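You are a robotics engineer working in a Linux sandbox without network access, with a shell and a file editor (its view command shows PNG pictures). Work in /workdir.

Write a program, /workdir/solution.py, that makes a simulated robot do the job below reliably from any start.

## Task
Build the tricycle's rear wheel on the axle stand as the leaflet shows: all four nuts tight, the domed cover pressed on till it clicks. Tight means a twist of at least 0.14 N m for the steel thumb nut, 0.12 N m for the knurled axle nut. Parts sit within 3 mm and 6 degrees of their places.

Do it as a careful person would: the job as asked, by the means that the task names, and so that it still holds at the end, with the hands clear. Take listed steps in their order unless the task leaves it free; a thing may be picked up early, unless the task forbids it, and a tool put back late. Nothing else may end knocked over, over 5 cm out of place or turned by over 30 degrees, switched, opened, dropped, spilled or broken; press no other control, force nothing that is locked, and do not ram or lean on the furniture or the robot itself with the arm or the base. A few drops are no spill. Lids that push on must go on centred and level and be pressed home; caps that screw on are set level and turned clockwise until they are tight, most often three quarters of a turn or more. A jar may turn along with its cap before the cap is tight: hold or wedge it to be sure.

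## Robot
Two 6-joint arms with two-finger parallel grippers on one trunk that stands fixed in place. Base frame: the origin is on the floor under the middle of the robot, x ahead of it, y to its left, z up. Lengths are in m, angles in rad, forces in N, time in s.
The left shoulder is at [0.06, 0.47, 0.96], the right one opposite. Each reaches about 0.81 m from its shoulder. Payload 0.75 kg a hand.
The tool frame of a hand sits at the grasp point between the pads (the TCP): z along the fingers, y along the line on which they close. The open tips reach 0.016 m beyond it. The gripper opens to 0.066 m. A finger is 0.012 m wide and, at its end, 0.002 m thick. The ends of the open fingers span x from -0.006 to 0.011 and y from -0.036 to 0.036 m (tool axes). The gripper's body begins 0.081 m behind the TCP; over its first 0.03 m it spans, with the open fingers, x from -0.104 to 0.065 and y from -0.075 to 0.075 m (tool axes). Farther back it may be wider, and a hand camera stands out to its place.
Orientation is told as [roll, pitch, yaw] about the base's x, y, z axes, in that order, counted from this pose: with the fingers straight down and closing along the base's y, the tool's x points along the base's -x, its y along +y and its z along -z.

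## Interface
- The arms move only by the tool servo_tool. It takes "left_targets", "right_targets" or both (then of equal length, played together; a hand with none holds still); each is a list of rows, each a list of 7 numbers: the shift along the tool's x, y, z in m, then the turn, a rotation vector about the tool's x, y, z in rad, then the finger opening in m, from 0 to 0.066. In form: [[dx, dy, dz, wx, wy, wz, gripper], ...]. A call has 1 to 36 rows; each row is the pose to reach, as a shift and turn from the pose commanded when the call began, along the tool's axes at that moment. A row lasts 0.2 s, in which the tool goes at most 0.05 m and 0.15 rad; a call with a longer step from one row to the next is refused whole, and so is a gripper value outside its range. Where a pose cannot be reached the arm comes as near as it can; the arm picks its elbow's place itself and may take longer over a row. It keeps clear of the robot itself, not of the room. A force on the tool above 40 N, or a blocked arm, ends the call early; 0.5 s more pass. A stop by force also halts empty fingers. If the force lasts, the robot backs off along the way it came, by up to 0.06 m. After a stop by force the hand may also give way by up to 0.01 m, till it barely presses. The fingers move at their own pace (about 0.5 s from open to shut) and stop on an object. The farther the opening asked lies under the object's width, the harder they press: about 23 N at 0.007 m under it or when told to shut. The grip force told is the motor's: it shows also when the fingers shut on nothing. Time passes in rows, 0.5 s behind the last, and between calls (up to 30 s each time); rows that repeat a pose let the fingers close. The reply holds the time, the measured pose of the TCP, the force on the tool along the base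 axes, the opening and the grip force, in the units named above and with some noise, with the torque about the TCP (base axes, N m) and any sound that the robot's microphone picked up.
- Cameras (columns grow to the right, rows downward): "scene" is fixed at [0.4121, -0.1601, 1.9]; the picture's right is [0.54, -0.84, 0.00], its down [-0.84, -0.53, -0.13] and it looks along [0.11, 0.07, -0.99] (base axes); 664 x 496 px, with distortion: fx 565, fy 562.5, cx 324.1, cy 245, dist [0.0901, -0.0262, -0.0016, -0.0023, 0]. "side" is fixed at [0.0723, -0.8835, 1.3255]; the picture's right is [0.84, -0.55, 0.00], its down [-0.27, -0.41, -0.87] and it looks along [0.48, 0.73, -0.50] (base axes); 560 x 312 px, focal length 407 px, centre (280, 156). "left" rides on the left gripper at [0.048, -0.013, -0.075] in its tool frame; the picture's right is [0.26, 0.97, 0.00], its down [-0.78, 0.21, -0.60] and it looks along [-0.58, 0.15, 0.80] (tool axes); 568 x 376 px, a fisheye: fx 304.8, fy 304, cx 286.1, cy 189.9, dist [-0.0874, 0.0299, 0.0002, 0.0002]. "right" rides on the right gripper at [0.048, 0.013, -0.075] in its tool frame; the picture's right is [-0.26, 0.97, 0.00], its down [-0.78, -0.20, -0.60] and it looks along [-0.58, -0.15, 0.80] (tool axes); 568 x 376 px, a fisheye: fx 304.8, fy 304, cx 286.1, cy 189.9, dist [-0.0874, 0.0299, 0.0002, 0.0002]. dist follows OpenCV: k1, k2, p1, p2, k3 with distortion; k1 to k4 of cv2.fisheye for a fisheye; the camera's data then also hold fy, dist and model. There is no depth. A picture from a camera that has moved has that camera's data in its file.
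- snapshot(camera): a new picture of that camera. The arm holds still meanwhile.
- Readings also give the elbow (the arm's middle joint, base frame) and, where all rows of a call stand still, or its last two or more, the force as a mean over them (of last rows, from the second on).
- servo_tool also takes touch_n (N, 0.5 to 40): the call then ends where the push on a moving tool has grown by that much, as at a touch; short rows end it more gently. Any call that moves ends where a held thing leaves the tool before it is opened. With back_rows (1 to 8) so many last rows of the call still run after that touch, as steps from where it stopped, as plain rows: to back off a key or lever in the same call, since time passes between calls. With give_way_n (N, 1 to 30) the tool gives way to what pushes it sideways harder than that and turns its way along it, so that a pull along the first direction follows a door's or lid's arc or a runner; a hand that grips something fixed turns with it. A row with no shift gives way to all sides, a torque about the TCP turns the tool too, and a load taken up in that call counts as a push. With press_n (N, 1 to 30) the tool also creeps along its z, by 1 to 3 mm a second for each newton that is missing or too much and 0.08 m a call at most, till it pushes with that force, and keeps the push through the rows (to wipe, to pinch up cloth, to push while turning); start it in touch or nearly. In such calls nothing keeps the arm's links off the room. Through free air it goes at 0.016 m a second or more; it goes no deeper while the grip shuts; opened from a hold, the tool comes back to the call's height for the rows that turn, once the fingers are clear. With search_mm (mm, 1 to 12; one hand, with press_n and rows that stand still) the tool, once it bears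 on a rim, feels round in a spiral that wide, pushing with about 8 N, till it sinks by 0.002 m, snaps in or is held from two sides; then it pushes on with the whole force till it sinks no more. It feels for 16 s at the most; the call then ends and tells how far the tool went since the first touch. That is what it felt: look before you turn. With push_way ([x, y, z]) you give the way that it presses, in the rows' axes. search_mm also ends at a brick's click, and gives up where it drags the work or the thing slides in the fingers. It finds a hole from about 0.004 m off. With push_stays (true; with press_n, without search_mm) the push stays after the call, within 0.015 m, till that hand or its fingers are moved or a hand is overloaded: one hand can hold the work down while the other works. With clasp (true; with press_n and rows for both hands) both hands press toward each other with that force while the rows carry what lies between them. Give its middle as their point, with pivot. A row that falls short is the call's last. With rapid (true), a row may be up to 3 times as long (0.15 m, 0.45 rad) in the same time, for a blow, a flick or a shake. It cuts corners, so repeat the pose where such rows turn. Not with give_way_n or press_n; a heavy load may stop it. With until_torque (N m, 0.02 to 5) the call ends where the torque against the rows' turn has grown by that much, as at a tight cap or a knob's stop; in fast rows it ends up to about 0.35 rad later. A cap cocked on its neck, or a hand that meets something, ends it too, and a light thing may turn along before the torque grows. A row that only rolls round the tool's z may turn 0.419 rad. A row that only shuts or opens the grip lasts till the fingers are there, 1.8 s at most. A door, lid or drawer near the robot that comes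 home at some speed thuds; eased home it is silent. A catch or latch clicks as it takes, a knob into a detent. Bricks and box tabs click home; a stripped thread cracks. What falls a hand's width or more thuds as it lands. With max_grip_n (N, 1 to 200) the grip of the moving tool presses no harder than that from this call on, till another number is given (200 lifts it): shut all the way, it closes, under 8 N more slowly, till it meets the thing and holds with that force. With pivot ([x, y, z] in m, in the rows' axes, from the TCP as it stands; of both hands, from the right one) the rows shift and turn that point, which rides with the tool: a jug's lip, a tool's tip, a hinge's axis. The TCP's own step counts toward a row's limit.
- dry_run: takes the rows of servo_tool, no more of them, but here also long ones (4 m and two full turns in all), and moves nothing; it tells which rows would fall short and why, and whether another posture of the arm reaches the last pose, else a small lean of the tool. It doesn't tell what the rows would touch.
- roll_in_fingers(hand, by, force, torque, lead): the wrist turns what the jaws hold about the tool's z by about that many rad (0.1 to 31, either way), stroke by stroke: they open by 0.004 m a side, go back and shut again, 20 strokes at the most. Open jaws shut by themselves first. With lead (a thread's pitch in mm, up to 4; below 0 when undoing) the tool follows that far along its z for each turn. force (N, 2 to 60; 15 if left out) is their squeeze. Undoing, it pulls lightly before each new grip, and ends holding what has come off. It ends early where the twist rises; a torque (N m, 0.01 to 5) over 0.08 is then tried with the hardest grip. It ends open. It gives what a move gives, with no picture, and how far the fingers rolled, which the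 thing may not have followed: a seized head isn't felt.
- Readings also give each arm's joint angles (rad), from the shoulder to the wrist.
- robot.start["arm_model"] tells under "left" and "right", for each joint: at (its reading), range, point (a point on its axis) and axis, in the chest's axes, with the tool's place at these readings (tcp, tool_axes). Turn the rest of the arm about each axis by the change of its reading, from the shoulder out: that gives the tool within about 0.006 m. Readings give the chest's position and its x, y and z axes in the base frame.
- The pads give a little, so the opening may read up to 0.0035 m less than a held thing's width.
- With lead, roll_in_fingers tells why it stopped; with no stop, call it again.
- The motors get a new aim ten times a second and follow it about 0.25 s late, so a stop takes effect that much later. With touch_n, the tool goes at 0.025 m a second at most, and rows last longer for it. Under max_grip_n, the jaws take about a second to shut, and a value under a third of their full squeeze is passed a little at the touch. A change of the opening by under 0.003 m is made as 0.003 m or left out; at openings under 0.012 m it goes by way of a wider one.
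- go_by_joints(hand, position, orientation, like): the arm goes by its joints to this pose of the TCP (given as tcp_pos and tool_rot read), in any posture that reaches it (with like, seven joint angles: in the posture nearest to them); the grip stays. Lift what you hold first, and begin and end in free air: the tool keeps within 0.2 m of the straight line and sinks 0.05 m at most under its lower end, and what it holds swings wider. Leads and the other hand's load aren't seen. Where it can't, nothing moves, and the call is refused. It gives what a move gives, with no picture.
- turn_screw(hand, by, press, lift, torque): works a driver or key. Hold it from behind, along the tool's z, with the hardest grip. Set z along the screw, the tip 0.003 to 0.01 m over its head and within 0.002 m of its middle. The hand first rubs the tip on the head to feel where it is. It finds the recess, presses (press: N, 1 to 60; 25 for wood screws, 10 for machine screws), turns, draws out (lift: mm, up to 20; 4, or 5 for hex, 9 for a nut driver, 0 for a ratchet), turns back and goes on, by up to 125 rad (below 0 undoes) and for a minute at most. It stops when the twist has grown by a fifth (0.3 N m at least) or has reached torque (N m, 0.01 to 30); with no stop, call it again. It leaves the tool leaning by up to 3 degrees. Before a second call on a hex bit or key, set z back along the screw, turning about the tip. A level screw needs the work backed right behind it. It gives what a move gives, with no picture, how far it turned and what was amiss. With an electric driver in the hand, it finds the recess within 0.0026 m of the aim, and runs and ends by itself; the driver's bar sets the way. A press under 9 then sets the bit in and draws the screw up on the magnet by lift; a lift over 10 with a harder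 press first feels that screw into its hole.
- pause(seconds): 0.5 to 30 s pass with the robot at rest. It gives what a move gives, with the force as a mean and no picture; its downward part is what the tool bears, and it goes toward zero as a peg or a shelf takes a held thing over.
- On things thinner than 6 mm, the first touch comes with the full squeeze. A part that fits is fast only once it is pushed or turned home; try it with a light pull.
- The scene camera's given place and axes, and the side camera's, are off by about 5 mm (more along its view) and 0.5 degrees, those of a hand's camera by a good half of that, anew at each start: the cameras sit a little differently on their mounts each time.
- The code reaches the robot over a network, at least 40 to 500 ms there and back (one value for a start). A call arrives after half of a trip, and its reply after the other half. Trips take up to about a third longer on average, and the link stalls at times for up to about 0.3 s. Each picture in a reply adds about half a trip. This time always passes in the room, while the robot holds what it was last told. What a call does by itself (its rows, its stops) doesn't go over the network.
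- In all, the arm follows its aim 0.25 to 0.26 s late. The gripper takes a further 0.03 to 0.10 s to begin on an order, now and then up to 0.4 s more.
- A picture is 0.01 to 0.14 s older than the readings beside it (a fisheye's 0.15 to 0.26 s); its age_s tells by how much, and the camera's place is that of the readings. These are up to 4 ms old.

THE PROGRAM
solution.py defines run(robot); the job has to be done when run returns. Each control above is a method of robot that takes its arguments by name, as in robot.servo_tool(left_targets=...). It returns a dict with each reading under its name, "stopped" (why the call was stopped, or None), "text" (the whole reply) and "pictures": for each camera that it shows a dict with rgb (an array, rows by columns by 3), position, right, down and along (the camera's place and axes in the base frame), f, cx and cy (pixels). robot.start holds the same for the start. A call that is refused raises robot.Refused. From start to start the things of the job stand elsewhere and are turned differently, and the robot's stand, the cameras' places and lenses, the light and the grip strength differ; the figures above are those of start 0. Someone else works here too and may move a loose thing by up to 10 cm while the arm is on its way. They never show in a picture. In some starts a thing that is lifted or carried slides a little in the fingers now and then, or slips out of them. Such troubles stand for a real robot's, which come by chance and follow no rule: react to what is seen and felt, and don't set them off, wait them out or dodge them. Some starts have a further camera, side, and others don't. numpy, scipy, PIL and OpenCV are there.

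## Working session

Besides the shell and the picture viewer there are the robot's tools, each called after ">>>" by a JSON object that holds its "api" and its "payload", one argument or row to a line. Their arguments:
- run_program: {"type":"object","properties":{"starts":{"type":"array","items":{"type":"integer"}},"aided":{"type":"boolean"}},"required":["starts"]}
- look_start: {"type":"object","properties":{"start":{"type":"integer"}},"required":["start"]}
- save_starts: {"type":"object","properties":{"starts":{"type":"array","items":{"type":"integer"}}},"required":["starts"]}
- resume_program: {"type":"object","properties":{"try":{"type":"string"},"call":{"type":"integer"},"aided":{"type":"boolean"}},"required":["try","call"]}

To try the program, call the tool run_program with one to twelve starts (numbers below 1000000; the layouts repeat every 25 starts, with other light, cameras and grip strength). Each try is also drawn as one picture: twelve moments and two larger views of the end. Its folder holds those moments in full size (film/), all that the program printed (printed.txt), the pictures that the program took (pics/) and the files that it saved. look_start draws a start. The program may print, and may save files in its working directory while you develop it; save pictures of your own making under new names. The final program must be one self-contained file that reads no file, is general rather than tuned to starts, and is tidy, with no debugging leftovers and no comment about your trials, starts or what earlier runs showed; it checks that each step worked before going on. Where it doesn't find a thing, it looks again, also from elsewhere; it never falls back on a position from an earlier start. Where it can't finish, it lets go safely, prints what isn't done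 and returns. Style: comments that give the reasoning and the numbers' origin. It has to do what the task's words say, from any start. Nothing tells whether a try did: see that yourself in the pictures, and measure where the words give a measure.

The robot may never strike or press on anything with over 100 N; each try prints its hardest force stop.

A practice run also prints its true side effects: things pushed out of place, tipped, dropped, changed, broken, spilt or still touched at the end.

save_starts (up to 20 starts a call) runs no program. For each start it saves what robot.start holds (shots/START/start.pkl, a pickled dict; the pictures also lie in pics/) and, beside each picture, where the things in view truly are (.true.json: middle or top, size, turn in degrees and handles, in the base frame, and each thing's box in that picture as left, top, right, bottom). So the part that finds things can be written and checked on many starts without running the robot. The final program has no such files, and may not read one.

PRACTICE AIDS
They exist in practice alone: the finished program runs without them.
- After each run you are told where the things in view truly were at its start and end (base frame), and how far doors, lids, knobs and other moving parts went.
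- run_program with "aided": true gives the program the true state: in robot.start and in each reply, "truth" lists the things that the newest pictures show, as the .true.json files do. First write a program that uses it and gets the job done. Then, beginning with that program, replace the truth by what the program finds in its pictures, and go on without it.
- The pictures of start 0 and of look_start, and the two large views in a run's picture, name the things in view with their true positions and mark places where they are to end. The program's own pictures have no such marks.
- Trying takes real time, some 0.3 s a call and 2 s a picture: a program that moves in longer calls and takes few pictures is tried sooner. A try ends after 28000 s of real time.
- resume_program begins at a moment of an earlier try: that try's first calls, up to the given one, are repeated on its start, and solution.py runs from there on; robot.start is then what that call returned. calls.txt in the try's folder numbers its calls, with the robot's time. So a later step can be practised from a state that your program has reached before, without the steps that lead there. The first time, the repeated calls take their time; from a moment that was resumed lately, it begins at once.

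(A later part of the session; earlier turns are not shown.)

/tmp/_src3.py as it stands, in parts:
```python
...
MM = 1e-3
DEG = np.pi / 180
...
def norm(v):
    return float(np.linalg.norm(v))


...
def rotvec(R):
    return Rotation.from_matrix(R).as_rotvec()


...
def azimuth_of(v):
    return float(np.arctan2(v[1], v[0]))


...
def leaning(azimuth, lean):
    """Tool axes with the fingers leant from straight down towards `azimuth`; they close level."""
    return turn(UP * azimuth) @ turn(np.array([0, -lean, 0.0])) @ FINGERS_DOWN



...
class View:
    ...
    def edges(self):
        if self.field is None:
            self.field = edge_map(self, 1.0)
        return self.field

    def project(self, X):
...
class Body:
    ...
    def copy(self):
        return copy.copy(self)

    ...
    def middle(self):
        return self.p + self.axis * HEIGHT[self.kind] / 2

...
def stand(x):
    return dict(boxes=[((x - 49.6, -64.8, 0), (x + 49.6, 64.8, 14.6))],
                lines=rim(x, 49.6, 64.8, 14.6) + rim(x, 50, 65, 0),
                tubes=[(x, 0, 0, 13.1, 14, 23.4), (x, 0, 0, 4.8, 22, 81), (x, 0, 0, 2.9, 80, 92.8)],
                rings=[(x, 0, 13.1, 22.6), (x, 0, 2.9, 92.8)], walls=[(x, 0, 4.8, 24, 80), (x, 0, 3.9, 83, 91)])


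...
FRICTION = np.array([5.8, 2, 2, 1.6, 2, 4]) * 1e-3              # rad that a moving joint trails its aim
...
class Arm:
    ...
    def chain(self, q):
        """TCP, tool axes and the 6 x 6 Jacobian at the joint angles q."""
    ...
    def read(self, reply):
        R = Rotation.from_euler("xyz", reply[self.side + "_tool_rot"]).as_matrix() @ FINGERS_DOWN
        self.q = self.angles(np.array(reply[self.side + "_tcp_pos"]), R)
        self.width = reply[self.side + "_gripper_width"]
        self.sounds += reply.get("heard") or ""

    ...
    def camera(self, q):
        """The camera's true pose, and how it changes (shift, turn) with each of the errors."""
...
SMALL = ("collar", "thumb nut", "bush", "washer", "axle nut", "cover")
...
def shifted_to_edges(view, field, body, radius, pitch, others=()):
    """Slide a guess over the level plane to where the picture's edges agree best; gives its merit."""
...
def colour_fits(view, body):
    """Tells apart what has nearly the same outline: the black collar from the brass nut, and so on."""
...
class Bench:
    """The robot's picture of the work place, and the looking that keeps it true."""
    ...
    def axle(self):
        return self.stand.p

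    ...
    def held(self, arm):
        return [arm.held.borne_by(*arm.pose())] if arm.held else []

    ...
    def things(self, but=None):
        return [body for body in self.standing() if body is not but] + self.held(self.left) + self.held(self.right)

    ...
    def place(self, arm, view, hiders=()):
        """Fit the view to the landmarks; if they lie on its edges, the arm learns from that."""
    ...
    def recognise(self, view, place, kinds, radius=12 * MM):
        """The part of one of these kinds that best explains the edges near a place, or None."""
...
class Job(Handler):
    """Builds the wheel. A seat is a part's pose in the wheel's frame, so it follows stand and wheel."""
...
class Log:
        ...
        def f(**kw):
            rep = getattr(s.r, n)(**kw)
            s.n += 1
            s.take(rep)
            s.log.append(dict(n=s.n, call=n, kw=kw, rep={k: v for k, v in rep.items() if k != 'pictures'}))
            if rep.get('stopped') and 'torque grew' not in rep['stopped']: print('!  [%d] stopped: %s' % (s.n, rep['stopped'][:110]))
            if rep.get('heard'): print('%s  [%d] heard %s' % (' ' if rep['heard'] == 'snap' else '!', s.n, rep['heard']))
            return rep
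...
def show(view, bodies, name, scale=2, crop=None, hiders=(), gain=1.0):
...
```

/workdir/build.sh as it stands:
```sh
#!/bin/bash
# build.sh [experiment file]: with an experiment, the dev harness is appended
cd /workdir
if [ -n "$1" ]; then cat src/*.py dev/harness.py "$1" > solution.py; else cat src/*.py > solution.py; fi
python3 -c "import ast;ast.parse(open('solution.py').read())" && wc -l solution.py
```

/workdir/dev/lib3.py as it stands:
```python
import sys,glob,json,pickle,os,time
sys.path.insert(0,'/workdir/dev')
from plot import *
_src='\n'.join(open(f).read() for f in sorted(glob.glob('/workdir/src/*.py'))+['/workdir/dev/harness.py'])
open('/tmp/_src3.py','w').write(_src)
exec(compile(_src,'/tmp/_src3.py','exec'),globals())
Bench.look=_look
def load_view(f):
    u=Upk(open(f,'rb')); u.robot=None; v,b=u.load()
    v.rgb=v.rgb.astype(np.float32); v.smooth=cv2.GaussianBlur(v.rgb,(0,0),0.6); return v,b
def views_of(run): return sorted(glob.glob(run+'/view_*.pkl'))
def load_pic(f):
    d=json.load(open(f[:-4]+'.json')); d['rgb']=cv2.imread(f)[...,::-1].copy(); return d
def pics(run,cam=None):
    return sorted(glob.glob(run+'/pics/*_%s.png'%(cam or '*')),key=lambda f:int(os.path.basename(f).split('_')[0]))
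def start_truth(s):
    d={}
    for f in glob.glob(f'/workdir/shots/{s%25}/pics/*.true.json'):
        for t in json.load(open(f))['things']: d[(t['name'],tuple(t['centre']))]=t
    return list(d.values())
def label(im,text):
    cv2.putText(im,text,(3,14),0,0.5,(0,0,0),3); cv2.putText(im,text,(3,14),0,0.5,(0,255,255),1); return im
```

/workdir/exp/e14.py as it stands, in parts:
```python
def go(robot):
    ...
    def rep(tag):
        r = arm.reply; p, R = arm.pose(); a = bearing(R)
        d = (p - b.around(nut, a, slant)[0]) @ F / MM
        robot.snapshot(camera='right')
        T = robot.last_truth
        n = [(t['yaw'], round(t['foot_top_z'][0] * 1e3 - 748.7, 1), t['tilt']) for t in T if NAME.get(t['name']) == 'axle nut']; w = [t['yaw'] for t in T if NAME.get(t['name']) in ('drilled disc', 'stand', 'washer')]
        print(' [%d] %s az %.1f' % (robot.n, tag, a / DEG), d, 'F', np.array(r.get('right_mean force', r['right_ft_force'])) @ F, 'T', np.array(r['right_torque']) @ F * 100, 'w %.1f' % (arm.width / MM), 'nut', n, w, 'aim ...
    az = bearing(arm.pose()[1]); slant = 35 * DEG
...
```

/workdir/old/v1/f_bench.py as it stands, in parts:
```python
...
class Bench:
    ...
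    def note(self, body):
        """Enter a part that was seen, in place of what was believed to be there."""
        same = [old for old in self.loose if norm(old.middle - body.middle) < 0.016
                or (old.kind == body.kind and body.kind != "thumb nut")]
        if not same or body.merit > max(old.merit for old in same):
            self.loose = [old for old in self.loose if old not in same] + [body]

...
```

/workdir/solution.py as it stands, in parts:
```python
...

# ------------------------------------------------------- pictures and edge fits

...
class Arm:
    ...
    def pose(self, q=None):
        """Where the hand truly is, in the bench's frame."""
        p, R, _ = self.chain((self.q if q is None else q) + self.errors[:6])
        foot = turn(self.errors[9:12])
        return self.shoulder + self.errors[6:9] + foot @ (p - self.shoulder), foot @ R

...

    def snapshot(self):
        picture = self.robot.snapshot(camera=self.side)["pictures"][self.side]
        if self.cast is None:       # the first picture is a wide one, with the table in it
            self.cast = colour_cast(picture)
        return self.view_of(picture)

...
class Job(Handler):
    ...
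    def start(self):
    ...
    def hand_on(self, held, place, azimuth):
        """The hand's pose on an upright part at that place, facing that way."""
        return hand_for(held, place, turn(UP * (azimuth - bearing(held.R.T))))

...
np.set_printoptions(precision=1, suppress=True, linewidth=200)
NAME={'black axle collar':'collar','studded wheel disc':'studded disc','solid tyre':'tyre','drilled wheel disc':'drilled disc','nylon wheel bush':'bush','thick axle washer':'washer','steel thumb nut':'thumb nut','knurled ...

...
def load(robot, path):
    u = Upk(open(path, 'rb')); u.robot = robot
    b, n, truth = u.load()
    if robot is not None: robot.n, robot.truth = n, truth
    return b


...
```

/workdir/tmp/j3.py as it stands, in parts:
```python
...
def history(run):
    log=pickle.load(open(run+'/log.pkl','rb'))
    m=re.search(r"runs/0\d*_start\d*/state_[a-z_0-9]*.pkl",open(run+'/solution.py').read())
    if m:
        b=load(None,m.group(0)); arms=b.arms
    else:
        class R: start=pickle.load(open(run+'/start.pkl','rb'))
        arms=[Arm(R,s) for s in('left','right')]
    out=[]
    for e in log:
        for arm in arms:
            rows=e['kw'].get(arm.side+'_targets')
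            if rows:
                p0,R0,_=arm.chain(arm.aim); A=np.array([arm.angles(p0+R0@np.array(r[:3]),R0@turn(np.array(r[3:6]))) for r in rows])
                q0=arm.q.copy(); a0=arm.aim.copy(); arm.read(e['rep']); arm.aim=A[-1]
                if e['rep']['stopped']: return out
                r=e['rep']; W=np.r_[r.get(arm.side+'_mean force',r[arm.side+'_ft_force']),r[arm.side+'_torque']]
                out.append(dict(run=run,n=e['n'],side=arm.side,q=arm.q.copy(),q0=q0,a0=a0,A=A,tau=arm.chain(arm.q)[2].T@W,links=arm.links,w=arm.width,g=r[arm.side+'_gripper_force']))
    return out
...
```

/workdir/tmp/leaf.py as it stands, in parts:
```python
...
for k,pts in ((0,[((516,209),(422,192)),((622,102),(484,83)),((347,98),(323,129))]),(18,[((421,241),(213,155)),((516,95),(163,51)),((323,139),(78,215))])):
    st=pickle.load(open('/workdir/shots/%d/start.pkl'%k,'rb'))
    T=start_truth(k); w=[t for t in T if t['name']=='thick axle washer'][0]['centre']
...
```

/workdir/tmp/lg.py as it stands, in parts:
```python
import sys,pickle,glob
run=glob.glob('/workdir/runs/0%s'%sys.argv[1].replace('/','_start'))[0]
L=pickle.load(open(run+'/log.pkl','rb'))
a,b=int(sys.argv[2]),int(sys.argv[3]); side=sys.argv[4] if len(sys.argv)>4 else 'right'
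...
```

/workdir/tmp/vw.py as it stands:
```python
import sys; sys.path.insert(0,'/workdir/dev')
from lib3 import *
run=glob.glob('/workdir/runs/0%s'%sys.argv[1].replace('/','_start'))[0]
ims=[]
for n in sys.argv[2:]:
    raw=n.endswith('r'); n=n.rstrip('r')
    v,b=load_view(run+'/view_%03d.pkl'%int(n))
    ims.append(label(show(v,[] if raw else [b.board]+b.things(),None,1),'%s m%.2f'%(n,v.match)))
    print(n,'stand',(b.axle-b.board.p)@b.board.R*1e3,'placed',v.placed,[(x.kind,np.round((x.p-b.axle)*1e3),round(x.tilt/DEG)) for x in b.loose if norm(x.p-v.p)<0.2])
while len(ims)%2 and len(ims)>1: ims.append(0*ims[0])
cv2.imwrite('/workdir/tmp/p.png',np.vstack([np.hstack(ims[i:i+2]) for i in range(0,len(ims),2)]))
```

```bash
cd /workdir; cat > tmp/st2.py <<'E'
import sys,re; sys.path.insert(0,'/workdir/dev')
from lib3 import *
for run in sorted(glob.glob('/workdir/runs/037_*')):
    ns=[int(x) for x in re.findall(r'\[(\d+)\] view not placed',open(run+'/out.txt').read())]
    out=[]
    for n in ns:
        try: v,b=load_view(run+'/view_%03d.pkl'%n)
        except Exception: continue
        arm=min(b.arms,key=lambda a:norm(a.camera(a.q)[0]-v.p))
        b.robot=type('R',(),dict(n=n))
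        log=[]
        def fitted(self,view,hiders,play,search=False,f=Bench.fitted):
            p=view.prior[0].copy(); r=f(self,view,hiders,play,search); log.append((r.match,r.seen,norm(r.p-p)/MM,r.stand.match,r.stand.seen)); return r
        type(b).fitted,old=fitted,Bench.fitted
        Bench.place.__closure__[2].cell_contents(b,arm,v) if 0 else [c.cell_contents for c in Bench.place.__closure__ if getattr(c.cell_contents,'__name__','')=='place'][0](b,arm,v)
        del type(b).fitted
        best=max(log,key=lambda t:(t[0]-.4)*t[1])
        out.append('%d%s:%.2f/%d(%.0f)>%.2f(%.0f)'%(n,arm.held.kind[:2] if arm.held else '',*log[0][:3],best[0],best[2]))
    print(run[-2:],' '.join(out))
E
python3 tmp/st2.py
```

```text
51 187:0.38/634(1)>0.38(1) 194th:0.31/528(1)>0.32(1) 234:0.44/555(0)>0.46(1) 245:0.42/557(0)>0.45(1) 551bu:0.47/617(1)>0.49(1)
52 72st:0.79/26(0)>0.80(0) 76st:0.78/24(0)>0.78(0) 81st:0.81/26(0)>0.81(0) 88st:0.65/30(0)>0.68(0) 103ty:0.75/30(1)>0.76(1) 152dr:0.64/25(2)>0.83(2) 463:0.45/460(0)>0.46(0) 472th:0.36/321(1)>0.36(1) 638wa:0.46/595(0)>0.46(1) 789co:0.47/294(0)>0.48(0)
54 78st:0.84/38(0)>0.84(0) 81st:0.87/37(0)>0.87(0) 138dr:0.33/9(0)>0.33(0) 404:0.50/193(0)>0.50(0) 409th:0.48/116(0)>0.48(0) 703:0.45/412(0)>0.46(1)
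57 80st:0.82/31(0)>0.82(0) 207dr:0.58/40(0)>0.58(0) 475th:0.40/204(0)>0.40(1) 810:0.47/457(0)>0.48(1) 816co:0.39/279(0)>0.40(0)
60 113ty:0.64/17(0)>0.70(1)
61 
62 61st:0.91/28(0)>0.91(0) 65st:0.91/27(0)>0.91(0) 69st:0.91/27(0)>0.91(0) 122dr:0.46/9(0)>0.49(0) 591:0.37/397(0)>0.39(1) 598:0.44/427(0)>0.44(0) 706co:0.44/160(0)>0.44(0)
63 295:0.48/561(0)>0.49(2)
65 160:0.47/554(1)>0.50(1) 170dr:0.80/10(0)>0.80(0) 247:0.44/431(0)>0.44(0) 258:0.44/431(0)>0.47(0) 269:0.41/430(0)>0.42(1) 280:0.42/422(1)>0.42(1) 357:0.20/561(1)>0.40(5) 371:0.22/508(1)>0.47(1) 382:0.23/496(1)>0.44(1) 393:0.23/492(1)>0.47(1) 404:0.23/494(1)>0.46(0) 443:0.30/294(1)>0.45(2) 445:0.44/644(1)>0.44(1) 451th:0.33/337(1)>0.43(2) 459th:0.46/353(0)>0.47(1) 501:0.44/467(0)>0.46(1) 512:0.46/463(0)>0.48(1) 523:0.29/457(0)>0.46(1) 594bu:0.47/578(0)>0.50(0) 611wa:0.49/595(0)>0.49(0) 619:0.39/318(0)>0.44(2) 649:0.30/331(1)>0.38(2) 651:0.47/455(2)>0.48(2) 656ax:0.36/326(2)>0.42(2) 750:0.35/289(2)>0.39(2) 752:0.21/485(1)>0.30(16) 761:0.24/489(1)>0.38(2) 770:0.24/487(1)>0.38(2) 779:0.25/488(1)>0.39(2) 788:0.25/487(1)>0.38(2) 797:0.25/489(1)>0.38(2) 806:0.27/488(1)>0.41(2)
66 35:0.37/513(0)>0.43(1) 44:0.36/504(0)>0.41(1) 79st:0.76/29(0)>0.76(0) 94st:0.74/39(0)>0.75(0) 149:0.85/23(1)>0.85(1) 156dr:0.87/12(1)>0.87(1) 303th:0.47/406(0)>0.47(1) 730:0.49/916(1)>0.50(1)
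68 149ty:0.49/277(0)>0.49(1) 168dr:0.82/28(0)>0.82(0) 649:0.36/687(1)>0.36(3) 676:0.47/548(1)>0.48(2)
72 35:0.28/359(0)>0.44(6) 173dr:0.75/23(0)>0.75(0) 640:0.40/427(1)>0.44(2) 805:0.38/577(1)>0.38(1)
```

```bash
cd /workdir; grep -B3 -A6 "^Trying" runs/037_start62/out.txt runs/037_start66/out.txt -h | cut -c1-170; echo; grep -B12 -A8 "^Trying" runs/037_start52/out.txt -h | cut -c1-170;  echo; grep -B14 -A12 "^Trying" runs/037_start57/out.txt -h | cut -c1-170
```

```text
   real 50 min
 [589] pick axle nut right at [-177.3  154.9    0. ] tilt 0 slant 0 az 60 seat ease 1.00
 [591] view not placed
Trying again: the axle nut is not where it was seen.
== state mishap591 at call 591, t=1106, cpu=73
 [598] view not placed
 [600] pick axle nut right at [-159.8   99.1   -0.2] tilt 0 slant 0 az 50 seat ease 1.00
 [605]   closed 20.8 of 21.0 32.7 moved [-0.1 -0.2 -0.3]
 [607]   hold m 0.54/0.44 n 106 shift [ 0.3  0.  -0.4] turn [1. 2. 0.] w 20.8 est-true [ 1.4  1.1 -0.8] z 30.3 tilt 0 yaw 143.0
 [607] put on axle nut ease 1.00 
--
 [25]   hold m 0.56/0.49 n 107 shift [-0.  -0.2 -0.1] turn [2.2 0.8 0. ] w 20.3 est-true [-0.3  0.2  0.8] z 17.3 tilt 4 yaw 107.0
 [33] pick collar right at [-161.2  161.6    0.1] tilt 0 slant 40 az 60 seat ease 0.49
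 [35] view not placed
Trying again: the collar is not where it was seen.
== state mishap35 at call 35, t=84, cpu=28
 [42] pick collar right at [-161.8  162.     0.1] tilt 0 slant 40 az 60 seat ease 0.49
 [44] view not placed
 [49]   closed 20.6 of 21.4 33.2 moved [-0.1  0.6 -0.1]
 [51]   hold m 0.78/0.74 n 104 shift [-0.9 -0.4  1.1] turn [ 0.4 -1.5  0. ] w 20.6 est-true [-2.  -0.2  0.7] z 33.3 tilt 0 yaw 107.0
 [51] put on collar ease 0.57 

 [274] tight after 6.7 turns
 [275]   gauge m 0.78/0.71 n 122 [ 0.3  0.4 53.9] tilt 0.4 est-true [-0.4 -0.3  0.6] z 53.3 tilt 0 yaw 161.0
== state 05 at call 275, t=584, cpu=52
   real 31 min
 [275] turn wheel from -16 by -54
      settle 3 [ 0.8 -1.2  2.7] [-0.3 -0.3  0.2]
 [282]   closed 18.9 of 19.8 33.0 moved [ 0.2 -0.4 -0.8]
 [283]   glide   az 70 -> 13 (13) [ 0.1 -1.2  0.1] Tz 0.07 w 18.9 t 599.3
 [287]   now at -71
 [289] pick thumb nut right at [ -98.2 -189.4    0. ] tilt 0 slant 30 az 70 seat ease 0.85
 [295]   closed 18.6 of 19.8 33.0 moved [-0.5  0.1 -0. ]
!  [296] stopped: stopped in row 6 (right hand): the held thing left the tool; the commanded pose is now the measured one
Trying again: stopped in row 6 (right hand): the held thing left the tool; the commanded pose is now the measured one.
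== state mishap296 at call 296, t=623, cpu=54
 [309] pick thumb nut right at [-105.2 -190.    -0. ] tilt 0 slant 30 az 70 seat ease 0.84
      settle 1 [ 0.1 -0.6  1.9] [-0.2 -0.   0. ]
 [316]   closed 18.4 of 19.8 33.0 moved [-0.1 -0.3 -0. ]
!  [317] stopped: stopped in row 6 (right hand): the held thing left the tool; the commanded pose is now the measured one
Trying again: stopped in row 6 (right hand): the held thing left the tool; the commanded pose is now the measured one.
== state mishap317 at call 317, t=665, cpu=59
 [324] pick thumb nut right at [-106.7 -192.5   -0. ] tilt 0 slant 30 az 70 seat ease 0.83
 [331]   closed 18.4 of 19.8 33.3 moved [-0.4 -0.5 -0.2]
 [333]   hold m 0.80/0.77 n 109 shift [-0.1  0.6 -0.4] turn [-0.2 -0.1  0. ] w 18.4 est-true [-0.4 -0.  -0.7] z 30.3 tilt 1 yaw 23.0
 [333] put on thumb nut ease 0.83 angle 49
 [335]   hold m 0.77/0.74 n 109 shift [-0.3 -0.1 -0.1] turn [-0.4  0.   0. ] w 18.4 est-true [-0.1 -0.3 -1.2] z 109.3 tilt 0 yaw -16.0
      settle 5 [0.2 1.4 1.5] [ 0.2 -0.1  0.1]
 [341]   hold m 0.81/0.76 n 110 shift [-0.5  0.2  0.4] turn [ 0.7 -0.7 -0. ] w 18.4 est-true [-1.5  0.4 -0.6] z 72.3 tilt 1 yaw -14.0

      settle 2 [-0.5 -0.1 -1.6] [ 0.1 -0.  -0.1]
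 [727] stand shifted [-6.8 -0.9  0. ] match 0.59/0.50
 [727]   gauge m 0.67/0.44 n 140 [ 0.   0.5 87.6] tilt 0.9 est-true [-2.2  0.4 -0.7] z 88.3 tilt 0 yaw -48.0
 [738] stand shifted [-3.6 -0.9  0. ] match 0.63/0.56
 [738]   gauge m 0.66/0.45 n 153 [-0.2  0.2 86.1] tilt 0.6 est-true [-1.9  0.2 -0.2] z 86.3 tilt 0 yaw -139.0
 [749] stand shifted [-5.1 -0.1  0. ] match 0.62/0.53
 [749]   gauge m 0.67/0.46 n 141 [-0.1 -0.1 84.7] tilt 0.8 est-true [-2.1 -0.1 -0.6] z 85.3 tilt 0 yaw 133.0
 [760] stand shifted [-7.1 -2.3  0. ] match 0.59/0.48
 [760]   gauge m 0.61/0.43 n 147 [ 0.2  0.2 83. ] tilt 0.7 est-true [-1.9 -0.1 -0.3] z 83.3 tilt 0 yaw 42.0
 [769]   glide 0.07 STOP az 83 -> 79 (-8) [0.1 5.  0.6] Tz -0.14 w 20.4 t 1579.2
      settle 1 [ 0.4  1.2 -2. ] [0.6 0.1 0.5]
 [773]   glide 0.2  az 83 -> -7 (-8) [ 3.7 -8.8  0.3] Tz 0.19 w 17.4 t 1590.6
      settle 2 [1.4 2.  0.1] [ 0.4 -0.1  0.3]
!  [778] stopped: stopped in row 12 (right hand): the held thing left the tool; the commanded pose is now the measured one
Trying again: stopped in row 12 (right hand): the held thing left the tool; the commanded pose is now the measured one.
== state mishap778 at call 778, t=1604, cpu=94
 [784] stand shifted [-7.9 -6.9  0. ] match 0.74/0.72
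 [784]   gauge m 0.73/0.65 n 99 [-0.4 -0.1 82.2] tilt 0.8 est-true [-2.3 -1.5 -0.1] z 82.3 tilt 0 yaw 56.0
 [784] screw
      settle 2 [ 1.3 -0.2  1. ] [-0.1 -0.   0.2]
 [790]   glide 0.07 STOP az 84 -> 71 (-7) [0.6 0.4 2.3] Tz -0.15 w 20.7 t 1623.9
 [794]   glide 0.2  az 83 -> -6 (-7) [-0.4  0.4  0.3] Tz 0.16 w 21.0 t 1634.8
 [797]   glide 0.2 STOP az 83 -> 68 (-7) [-0.9 -0.6 -0.4] Tz -0.17 w 20.7 t 1641.3
 [802]   glide 0.12 STOP az 83 -> 71 (-7) [-0.5 -0.5 -0.4] Tz -0.22 w 20.7 t 1649.5
 [805] tight after 0.4 turns
 [806]   gauge m 0.63/0.51 n 133 [-0.2  0.2 82. ] tilt 0.6 est-true [-2.2 -1.  -0.3] z 82.3 tilt 0 yaw 56.0
== state 10 at call 806, t=1654, cpu=95
```

```bash
cd /workdir; cat > dev/again.py <<'E'
"""re-run a try's own solution.py on its recorded replies"""
import sys,glob,json,pickle,os,time,cv2,numpy as np
class End(BaseException): pass
class Again:
    class Refused(Exception): pass
    def __init__(s,run,upto=10**9,first=0):
        s.log=pickle.load(open(run+'/log.pkl','rb')); s.start=pickle.load(open(run+'/start.pkl','rb')); s.upto=upto
        s.i=first; s.k=sum(e['call']=='snapshot' for e in s.log[:first])
        fs=sorted(glob.glob(run+'/pics/*.png'),key=lambda f:int(os.path.basename(f).split('_')[0]))
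        s.files=[f for f in fs if not os.path.basename(f).startswith('000')]
    def __getattr__(s,n):
        if n.startswith('__'): raise AttributeError(n)
        def f(**kw):
            if s.i>=min(len(s.log),s.upto): raise End()
            e=s.log[s.i]; s.i+=1
            assert e['call']==n,(s.i,n,e['call'])
            rep=dict(e['rep'])
            if n=='snapshot':
                fn=s.files[s.k]; s.k+=1
                d=json.load(open(fn[:-4]+'.json')); d['rgb']=cv2.imread(fn)[...,::-1].copy(); rep['pictures']={kw['camera']:d}
            return rep
        return f
def again(name,patch=None,upto=10**9,state=None):
    run=os.path.abspath(glob.glob('/workdir/runs/0%s'%name.replace('/','_start'))[0])
    g={'__name__':'sol'}; exec(compile(open(run+'/solution.py').read(),run+'/solution.py','exec'),g)
    g['save']=lambda *a:0; g['Bench'].look=g['_look']
    import types; m=types.ModuleType('<run_path>'); m.__dict__.update(g); sys.modules['<run_path>']=m
    if patch: patch(g)
    out=sys.stdout; os.makedirs('/tmp/again',exist_ok=True); os.chdir('/tmp/again')
    try:
        if state is None: g['run'](Again(run,upto))
        else:
            import re
            n=int(re.search(r'== state %s at call (\d+)'%state,open(run+'/out.txt').read()).group(1))
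            g['resume'](g['Log'](Again(run,upto,n)),run+'/state_%s.pkl'%state)
    except End: pass
    sys.stdout=out; os.chdir('/workdir')
    return g
E
cat > tmp/ag1.py <<'E'
import sys; sys.path.insert(0,'/workdir/dev')
from again import *
def patch(g):
    g['say']=lambda *a:0
    def stand(b):
        t=[t for t in b.robot.last_truth if t['name']=='thick axle washer']
        return t and t[0]['centre']
    def off(b,held,place):
        p,R=b.right.pose(); return (p-b.hand_on(held,place,g['bearing'](R))[0])*1e3
    def after(b,x,r,held,place,az,**k):
        if k.get('opening')==0: print(b.robot.n,'start',x,'end',off(b,held,place),'w %.1f'%(b.right.width*1e3),'F',b.robot.log[-1]['rep']['right_ft_force'],'believed',(b.axle-b.board.p)[:2]*1e3,stand(b))
    g['trace'](g['Job'],'glide',lambda b,held,place,az,**k:off(b,held,place),after)
again(sys.argv[1],patch,int(sys.argv[3]),sys.argv[2])
E
python3 tmp/ag1.py 37/57 09 780 | grep -v settle | cut -c1-170
```

```text
717 start [-0.  -0.4  0.4] end [-1.8  0.3 -0.8] w 20.4 F [-9.4, -9.8, 0.6] believed [44.5 -3.2] [0.595, -0.053, 0.827]
719 start [0.1 0.9 1.4] end [-0.9 -0.7  1.1] w 20.4 F [-9.6, -10.3, 2.3] believed [44.5 -3.2] [0.593, -0.053, 0.827]
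721 start [ 1.1 -0.4  1.4] end [-1.1 -1.1  0.8] w 20.4 F [-10.9, -11.9, 2.1] believed [44.5 -3.2] [0.592, -0.054, 0.827]
723 start [0.9 0.2 1.2] end [-1.3 -1.2  0.6] w 20.4 F [-9.5, -10.5, 1.5] believed [44.5 -3.2] [0.591, -0.054, 0.827]
725 start [-0.2 -0.3  0.3] end [-2.3 -1.1 -0.3] w 20.4 F [-11.2, -11.5, 1.9] believed [44.5 -3.2] [0.59, -0.054, 0.827]
728 start [5.7 1.4 2.4] end [ 1.9 -1.3  1.6] w 20.4 F [-4.8, -6.9, -1.0] believed [37.8 -4.2] [0.587, -0.055, 0.827]
730 start [ 0.  -1.1  1.2] end [-1.  -1.4  0.7] w 20.4 F [-9.3, -9.5, 1.9] believed [37.8 -4.2] [0.587, -0.055, 0.827]
732 start [-0.4 -0.9  1.1] end [-0.6 -1.2  0.6] w 20.4 F [-7.9, -8.1, 3.1] believed [37.8 -4.2] [0.587, -0.055, 0.827]
734 start [-0.1 -0.1  1.5] end [-0.7 -1.2  1.2] w 20.4 F [-9.2, -10.1, 3.2] believed [37.8 -4.2] [0.586, -0.055, 0.827]
736 start [ 0.3 -0.4  1. ] end [-0.1 -1.   0.6] w 20.4 F [-9.2, -10.7, 2.1] believed [37.8 -4.2] [0.586, -0.055, 0.827]
739 start [4.2 2.1 2. ] end [ 1.9 -0.9  1.6] w 20.4 F [-7.4, -10.2, 2.4] believed [34.2 -5.1] [0.584, -0.055, 0.827]
741 start [ 0.1 -0.9  1.7] end [-0.8 -0.3  1.4] w 20.4 F [-9.2, -10.3, 2.3] believed [34.2 -5.1] [0.584, -0.055, 0.827]
743 start [0.  0.5 0.3] end [-1.1 -1.1 -0.1] w 20.4 F [-11.9, -11.2, 3.0] believed [34.2 -5.1] [0.582, -0.055, 0.827]
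745 start [ 0.2 -0.5  1.7] end [-1.1 -1.   1.2] w 20.4 F [-11.9, -12.0, 4.2] believed [34.2 -5.1] [0.582, -0.055, 0.827]
747 start [0.3 0.3 1.6] end [ 0.  -0.9  1. ] w 20.4 F [-11.1, -11.3, 1.9] believed [34.2 -5.1] [0.581, -0.055, 0.827]
750 start [5.5 1.3 1.7] end [ 2.2 -2.2  1.4] w 20.4 F [-7.9, -8.7, 1.4] believed [29.1 -5.1] [0.579, -0.056, 0.827]
752 start [0.4 0.1 1.1] end [-0.1 -2.8  0.7] w 20.4 F [-9.6, -10.8, 4.3] believed [29.1 -5.1] [0.577, -0.056, 0.827]
754 start [0.2 0.2 0. ] end [-0.4 -3.2 -0.4] w 20.4 F [-10.4, -10.2, 2.1] believed [29.1 -5.1] [0.575, -0.057, 0.827]
756 start [-0.8  0.7  1.2] end [ 1.3 -3.4  1. ] w 20.4 F [-11.5, -11.7, 2.7] believed [29.1 -5.1] [0.575, -0.057, 0.827]
758 start [-0.5  1.4  0.6] end [ 0.4 -3.2  0.7] w 20.4 F [-8.1, -9.5, 2.7] believed [29.1 -5.1] [0.574, -0.057, 0.827]
761 start [6.1 4.3 0.9] end [ 3.3 -2.2  1.1] w 20.4 F [-3.2, -5.1, 0.1] believed [21.9 -7.4] [0.571, -0.058, 0.827]
763 start [ 1.2 -1.9  0.4] end [-0.9 -1.8  0.1] w 20.4 F [-11.5, -12.5, 3.2] believed [21.9 -7.4] [0.57, -0.058, 0.827]
765 start [ 1.  -1.2  0.8] end [-0.3 -1.4  0.4] w 20.4 F [-9.7, -9.8, 1.1] believed [21.9 -7.4] [0.57, -0.058, 0.827]
767 start [-0.3 -0.4  1. ] end [ 2.4 -2.3  1. ] w 20.4 F [-5.8, -7.5, 1.9] believed [21.9 -7.4] [0.57, -0.058, 0.827]
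769 start [1.1 0.5 0.5] end [-3.   4.   0.6] w 20.4 F [-0.7, 0.3, -3.8] believed [21.9 -7.4] [0.57, -0.058, 0.827]
773 start [-1.1  0.6 -1.3] end [ 8.4 -4.6  0.3] w 17.4 F [1.9, -2.9, 0.3] believed [21.9 -7.4] [0.568, -0.059, 0.828]
!  [778] stopped: stopped in row 12 (right hand): the held thing left the tool; the commanded pose is now the measured one
Trying again: stopped in row 12 (right hand): the held thing left the tool; the commanded pose is now the measured one.
```

```bash
cd /workdir; ls runs/037_start63 | grep view_4 | tr '\n' ' '; python3 tmp/vw.py 37/63 424 431 433 445 | cut -c1-300
```

```text
view_401.pkl view_403.pkl view_412.pkl view_414.pkl view_416.pkl view_422.pkl view_424.pkl view_431.pkl view_433.pkl view_435.pkl view_437.pkl view_439.pkl view_442.pkl view_444.pkl view_447.pkl view_450.pkl view_452.pkl view_454.pkl view_456.pkl view_458.pkl view_460.pkl view_463.pkl view_465.pkl view_468.pkl view_470.pkl view_472.pkl view_474.pkl view_476.pkl view_478.pkl view_480.pkl view_483.pkl view_485.pkl view_488.pkl view_490.pkl view_492.pkl view_494.pkl view_497.pkl view_499.pkl 424 stand [41.2  1.   0. ] placed True []
431 stand [41.2  1.   0. ] placed True [('thumb nut', array([ -43., -352.,   11.]), 90)]
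433 stand [41.2  1.   0. ] placed True []Traceback (most recent call last):
  File "/workdir/tmp/vw.py", line 7, in <module>
    v,b=load_view(run+'/view_%03d.pkl'%int(n))
        ~~~~~~~~~^^^^^^^^^^^^^^^^^^^^^^^^^^^^^
  File "/workdir/dev/lib3.py", line 9, in load_view
    u=Upk(open(f,'rb')); u.robot=None; v,b=u.load()
          ~~~~^^^^^^^^
FileNotFoundError: [Errno 2] No such file or directory: '/workdir/runs/037_start63/view_445.pkl'
```

```bash
cd /workdir; python3 tmp/vw.py 37/63 424 431r 431 433r | cut -c1-300; python3 - <<'E'
import sys; sys.path.insert(0,'/workdir/dev')
from lib3 import *
for f in views_of('runs/037_start63'):
    n=int(f[-7:-4])
    if n>=431:
        v,b=load_view(f); print(n,[(x.kind[:2],np.round((x.middle-b.axle)*1e3),round(x.tilt/DEG),round(x.merit)) for x in b.loose if x.middle[1]-b.axle[1]<-.1])
E
```

```text
424 stand [41.2  1.   0. ] placed True []
431 stand [41.2  1.   0. ] placed True [('thumb nut', array([ -43., -352.,   11.]), 90)]
431 stand [41.2  1.   0. ] placed True [('thumb nut', array([ -43., -352.,   11.]), 90)]
433 stand [41.2  1.   0. ] placed True []
431 [('th', array([ -41., -362.,   11.]), 90, 0)]
433 [('th', array([ -41., -362.,   11.]), 90, 0)]
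435 []
437 []
439 []
442 []
444 []
447 []
450 []
452 []
454 []
456 []
458 []
460 []
463 []
465 []
468 []
470 []
472 []
474 []
476 []
478 []
480 []
483 []
485 []
488 []
490 []
492 []
494 []
497 [('th', array([ -48., -358.,   10.]), 91, 8)]
499 [('th', array([ -48., -358.,   10.]), 91, 8)]
502 [('th', array([ -48., -358.,   10.]), 91, 8)]
504 [('th', array([ -48., -358.,   10.]), 91, 8)]
```

View /workdir/tmp/p.png

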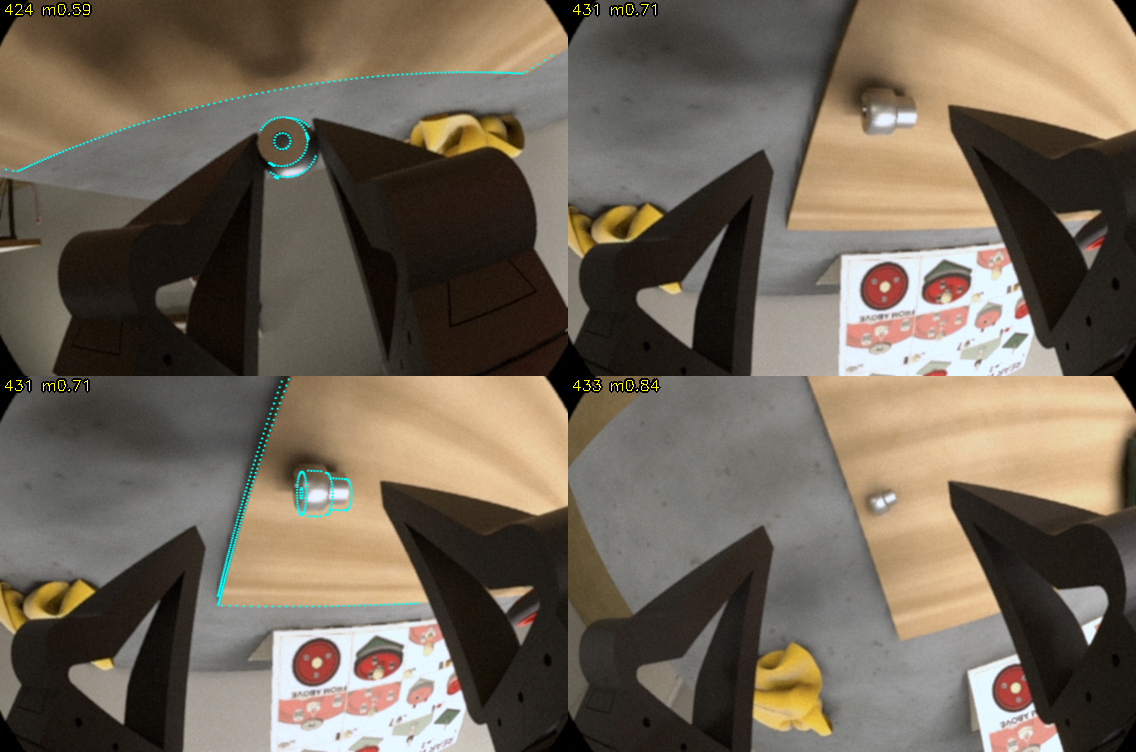

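```bash
cd /workdir; cat > tmp/rc.py <<'E'
import sys; sys.path.insert(0,'/workdir/dev')
from lib3 import *
run=glob.glob('/workdir/runs/0%s'%sys.argv[1].replace('/','_start'))[0]
v,b=load_view(run+'/view_%03d.pkl'%int(sys.argv[2])); kind=sys.argv[3]
part=min([x for x in b.loose if x.kind==kind],key=lambda x:norm(x.p-v.p)); b.loose.remove(part)
_r=Bench.refine; L=[]
def refine(s,body,*a,**k): _r(s,body,*a,**k); L.append(body)
Bench.refine=refine
r=b.recognise(v,part.middle,SMALL)
for x in L: print(x.kind,(x.middle-part.middle)/MM,'tilt %.0f az %.0f m %.2f/%.2f n %d merit %.1f'%(x.tilt/DEG,azimuth_of(x.axis)/DEG,x.match,x.all_round,x.seen,x.merit),colour_fits(v,x),x is r)
c=v.project(part.middle[None])[0]
cv2.imwrite('/workdir/tmp/p.png',np.hstack([show(v,x,None,4,(c[0]-45,c[1]-45,c[0]+45,c[1]+45)) for x in ([],[L[0]],[L[1]])]))
E
python3 tmp/rc.py 37/63 431 "thumb nut"; python3 - <<'E'
import sys; sys.path.insert(0,'/workdir/dev')
from lib3 import *
v,b=load_view('runs/037_start61/view_016.pkl')
print([(x.kind,(x.middle-b.axle)/MM,round(x.tilt/DEG)) for x in b.loose if x.middle[1]-b.axle[1]>.2], v.match)
cv2.imwrite('tmp/q.png',show(v,[b.board]+b.things(),None,1))
E
python3 tmp/rc.py 37/61 16 collar;  python3 tmp/rc.py 37/63 431 "thumb nut" >/dev/null; python3 -c "
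import cv2,numpy as np
a=cv2.imread('/workdir/tmp/p.png');b=cv2.imread('/workdir/tmp/q.png');o=np.zeros((a.shape[0]+376,a.shape[1],3),np.uint8);o[:a.shape[0]]=a;o[a.shape[0]:,:568]=b;cv2.imwrite('/workdir/tmp/p.png',o)"
```

```text
collar [ 1.2 -2.4 -4.7] tilt 0 az -39 m 0.38/0.35 n 117 merit 0.3 False False
thumb nut [-7.1 -3.1 -0.7] tilt 0 az -54 m 0.17/0.15 n 115 merit -22.5 True False
bush [-5.2 -6.  -1.8] tilt 0 az 99 m 0.22/0.18 n 152 merit -25.4 True False
axle nut [-0.4  1.1 -4.7] tilt 0 az 123 m 0.21/0.18 n 108 merit -18.5 False False
bush [-6.  -7.2 -1.8] tilt 180 az -162 m 0.21/0.19 n 172 merit -20.5 True False
bush [-4.3 -7.4  1.6] tilt 87 az 180 m 0.22/0.19 n 153 merit -20.2 True False
collar [-8.4 -9.1 -0.4] tilt 90 az 180 m 0.19/0.16 n 124 merit -20.5 True False
thumb nut [-4.3 -8.8 -0.7] tilt 180 az 85 m 0.35/0.28 n 125 merit -6.8 True False
[('washer', array([-149.6,  230.2,   10.5]), 0), ('tyre', array([ 33. , 333.6,  11.2]), 0), ('bush', array([-174. ,  423.7,    0.5]), 0), ('collar', array([-186.1,  334.8,    6. ]), 0)] 0.6422193702180787
collar [ 1.  -1.4 -0.1] tilt 0 az 161 m 0.57/0.49 n 126 merit 18.0 True False
axle nut [ 0.4 -0.3 -0. ] tilt 0 az 116 m 0.46/0.39 n 117 merit 4.4 False False
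collar [ 4.5 -1.9 -4.6] tilt 22 az 175 m 0.61/0.59 n 120 merit 24.1 True True
axle nut [ 4.1 -1.6 -3. ] tilt 23 az 175 m 0.61/0.59 n 111 merit 22.5 False False
thumb nut [-4.4  3.1  4. ] tilt 0 az -88 m 0.33/0.26 n 73 merit -6.8 True False
axle nut [ 3.3 -2.  -4.1] tilt 44 az -173 m 0.47/0.38 n 109 merit 3.2 False False
collar [ 3.2 -2.  -2.9] tilt 39 az -178 m 0.44/0.35 n 122 merit -0.5 True False
thumb nut [ 4.1 -1.4  0.7] tilt 43 az -179 m 0.46/0.37 n 94 merit 1.4 True False
```

View /workdir/tmp/p.png

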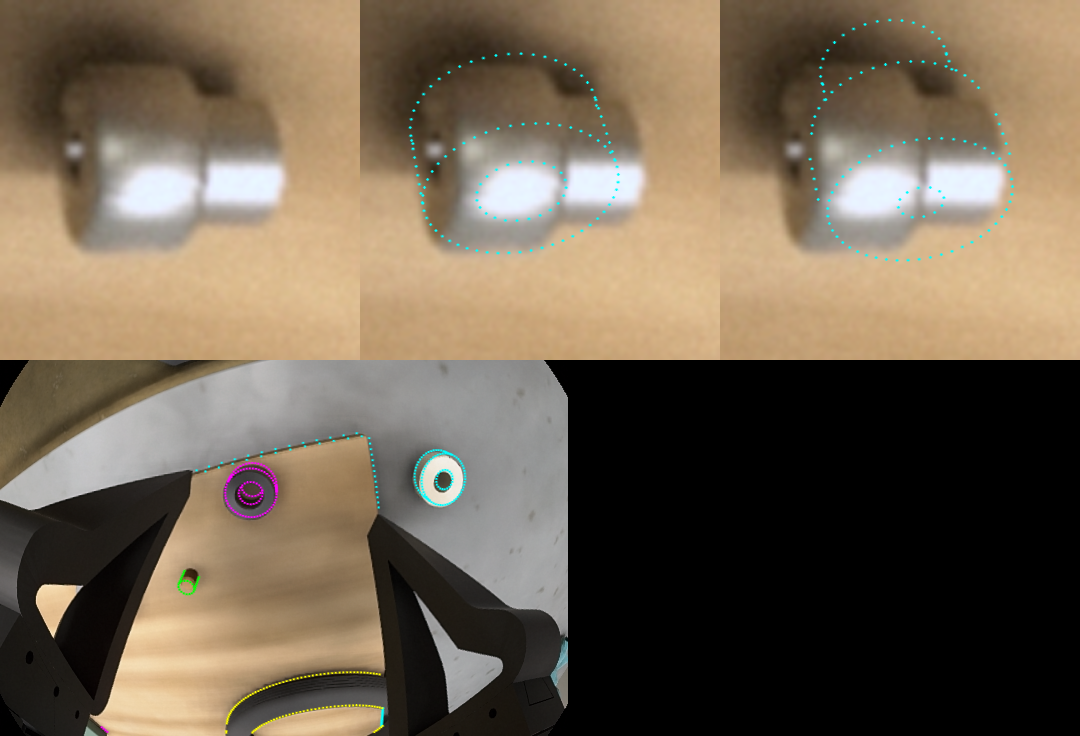

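```bash
cd /workdir; ls dev; cat > tmp/rc2.py <<'E'
import sys; sys.path.insert(0,'/workdir/dev')
from lib3 import *
import lib3
ims=[]
for es in (7,4):
  lib3.EDGE_STEP=es
  for n in (431,433,497,502):
    v,b=load_view('/workdir/runs/037_start63/view_%03d.pkl'%n)
    v0,b0=load_view('/workdir/runs/037_start63/view_431.pkl')
    x=[x for x in b0.loose if x.kind=='thumb nut'][0].copy(); b.loose=[]
    m=shifted_to_edges(v,v.edges(),x,.006,.001,[])
    b.refine(x,[v],False,[],(4,3,2,1.5))
    print(es,n,'%.1f'%m,(x.middle-b.axle)/MM,'tilt %.0f az %.0f m %.2f/%.2f n %d'%(x.tilt/DEG,azimuth_of(x.axis)/DEG,x.match,x.all_round,x.seen))
    c=v.project(x.middle[None])[0]
    if es==4:
        im=show(v,[x],None,4,(c[0]-35,c[1]-35,c[0]+35,c[1]+35)); o=np.zeros((280,280,3),np.uint8); o[:im.shape[0],:im.shape[1]]=im[:280,:280]; ims.append(o)
cv2.imwrite('/workdir/tmp/p.png',np.hstack(ims))
E
python3 tmp/rc2.py
```

```text
again.py
ba.py
feas.py
harness.py
kin0.py
lib.py
lib2.py
lib3.py
plot.py
replay.py
shapes_p.py
x2.py
x3.py
7 431 3.8 [ -44.2 -364.9   10.3] tilt 89 az -81 m 0.61/0.57 n 122
7 433 1.6 [ -44.3 -365.    11.9] tilt 83 az -82 m 0.35/0.30 n 66
7 497 -inf [ -41.6 -361.4   10.7] tilt 90 az -81 m 0.00/0.00 n 0
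7 502 3.8 [ -45.1 -364.    10.9] tilt 92 az -77 m 0.54/0.39 n 124
4 431 4.5 [ -44.2 -364.9   10.3] tilt 89 az -81 m 0.71/0.66 n 122
4 433 1.9 [ -44.3 -365.    11.9] tilt 83 az -82 m 0.46/0.41 n 66
4 497 -inf [ -41.6 -361.4   10.7] tilt 90 az -81 m 0.00/0.00 n 0
4 502 4.5 [ -45.1 -364.1   11.2] tilt 92 az -77 m 0.62/0.49 n 123
```

View /workdir/tmp/p.png

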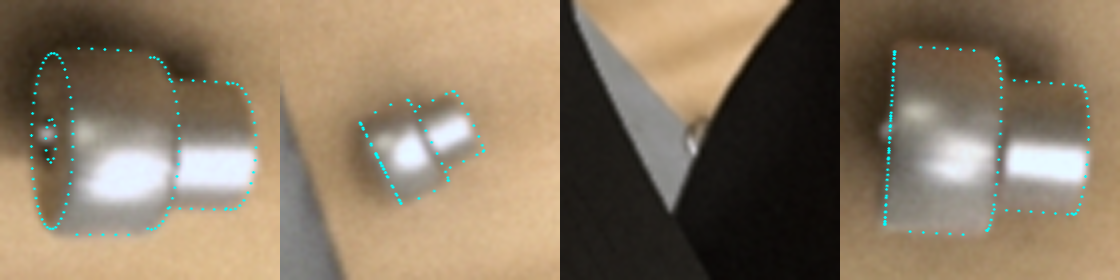

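```bash
cd /workdir; cat > exp/body.py <<'E'

def go(robot):
    b = Job(robot); arm = b.right
    p0, R0, _ = arm.chain(arm.aim)
    import re
    out = []
    for y in (-0.1, -0.25):
      for az, lean in ((0, 0), (180, 0), (90, 0), (30, 45), (180, -28), (90, 45), (60, 50), (150, -45)):
        R = leaning(az * DEG, lean * DEG)
        line = '!y%.2f az%d l%d:' % (y, az, lean)
        for x in (0.18, 0.22, 0.26, 0.28, 0.30, 0.32, 0.34, 0.38):
            zs = np.r_[0.98, np.arange(0.92, 0.745, -0.006)]
            rows = [[*((np.array([x, y, z]) - p0) @ R0).tolist(), *rotvec(R0.T @ R).tolist(), 0.035] for z in zs]
            try: t = robot.dry_run(right_targets=rows)['text']
            except robot.Refused as e: t = str(e)
            if not out: print('!', t[:600].replace('\n', ' | '))
            out.append((x, y, az, lean, zs, t))
    pickle.dump(out, open('dry.pkl', 'wb'))
E
./build.sh exp/body.py; python3 - <<'E'
import sys; sys.path.insert(0,'/workdir/dev')
from lib3 import *
np.set_printoptions(precision=1,suppress=True)
for run in sorted(glob.glob('/workdir/runs/037_*')):
    v,b=load_view(views_of(run)[-1]); print(run[-2:],(b.right.friction-FRICTION)*1e3,(b.left.friction-FRICTION)*1e3)
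E
```

```text
2199 solution.py
51 [ 0.3 -1.9 -1.7 -0.7 -0.5  1.9] [-1.  -0.4 -0.3 -0.5 -1.  -0.1]
52 [ 0.8 -2.1 -1.1 -0.3 -0.2  1.6] [-0.2 -0.8 -2.4 -0.9 -1.3  0.8]
54 [-0.1 18.5 22.4  3.8  1.6  2.7] [ 0.1 -0.3  0.2 -0.6 -0.2 -0.3]
57 [-0.6 -1.5 -2.1 -2.4 -1.1  0.7] [-0.2 -0.7 -0.1 -0.5 -2.5  0.9]
60 [-1.7 -1.6 -1.9  0.2 -1.   1.7] [ 0.3 -0.6  1.   0.1 -0.3  1.2]
61 [-0.1 -0.3  0.4 -0.2 -0.2  0.1] [ 0.2 -0.   0.7  0.6 -0.7 -0.1]
62 [-0.8 -0.7 -2.4 -1.4 -1.   2.3] [ 1.1 -1.1  0.5 -0.8 -0.4  0.2]
63 [-1.   0.3 -1.5 -2.8 -1.7  1.6] [ 0.5 -1.3 -2.  -1.  -1.8 -1.3]
65 [-0.6 -2.7 -3.3 -1.9 -2.   0.8] [ 0.2 -0.6 -1.2 -2.5 -1.2  0. ]
66 [-0.6 -2.3 -4.2 -1.3 -1.3  1. ] [-1.2 -0.4 -0.2 -1.8 -0.7 -0.6]
68 [-6.4  9.8 10.2 19.4  5.1 23.3] [-0.8 -0.8 -1.5 -0.6 -0.8  0.1]
72 [-0.3 -2.5 -3.3 -2.  -1.  -0.9] [ 0.3 -0.9 -1.2 -3.8 -1.  -1.1]
```

>>> {"api": "run_program", "payload": {
  "starts": [54]
}}

```text
start 54: the program ran to its end; ended at 9 s after 128 calls; force stops 0; side effects: none; picture: runs/038_start54/film.png
truly, at the start (base frame, m): black axle collar middle [0.43, 0.123, 0.755], turned -93.0 degrees; studded wheel disc middle [0.555, -0.47, 0.765], turned -163.0 degrees; solid tyre middle [0.505, -0.025, 0.76], turned -90.0 degrees; drilled wheel disc middle [0.318, -0.626, 0.757], turned -8.0 degrees; nylon wheel bush middle [0.483, 0.107, 0.758], turned -98.0 degrees; thick axle washer middle [0.34, -0.02, 0.759], turned -90.0 degrees; steel thumb nut middle [0.309, -0.294, 0.759], turned 69.0 degrees; steel thumb nut middle [0.421, -0.387, 0.759], turned -40.0 degrees; steel thumb nut middle [0.424, -0.451, 0.759], turned 61.0 degrees; knurled axle nut middle [0.282, -0.107, 0.751], turned -70.0 degrees; domed axle cover middle [0.627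, -0.273, 0.755], turned -25.0 degrees; axle stand middle [0.49, -0.25, 0.795], turned -90.0 degrees; wheel board middle [0.45, -0.25, 0.752], turned -90.0 degrees
truly, at the end (base frame, m): black axle collar middle [0.43, 0.123, 0.755], turned -93.0 degrees; studded wheel disc middle [0.555, -0.47, 0.765], turned -163.0 degrees; solid tyre middle [0.505, -0.025, 0.76], turned -90.0 degrees; drilled wheel disc middle [0.318, -0.626, 0.757], turned -8.0 degrees; nylon wheel bush middle [0.483, 0.107, 0.758], turned -98.0 degrees; thick axle washer middle [0.34, -0.02, 0.759], turned -90.0 degrees; steel thumb nut middle [0.309, -0.294, 0.759], turned 69.0 degrees; steel thumb nut middle [0.421, -0.387, 0.759], turned -40.0 degrees; steel thumb nut middle [0.424, -0.451, 0.759], turned 61.0 degrees; knurled axle nut middle [0.282, -0.107, 0.751], turned -70.0 degrees; domed axle cover middle [0.627, -0.273, 0.755], turned -25.0 degrees; axle stand middle [0.49, -0.25, 0.795], turned -90.0 degrees; wheel board middle [0.45, -0.25, 0.752], turned -90.0 degrees
! right hand would fall short: row 14, 15, 16, 17, 18, 19, 20, 21, 22, 23, 24, 25, 26, 27, 28, 29, 30, 31 (row 14: the arm would meet the robot's body; short by 0.007 m and 0.0 rad; no clear posture reaches the last pose from here)
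!end: calls 128 t=0 cpu=1
```

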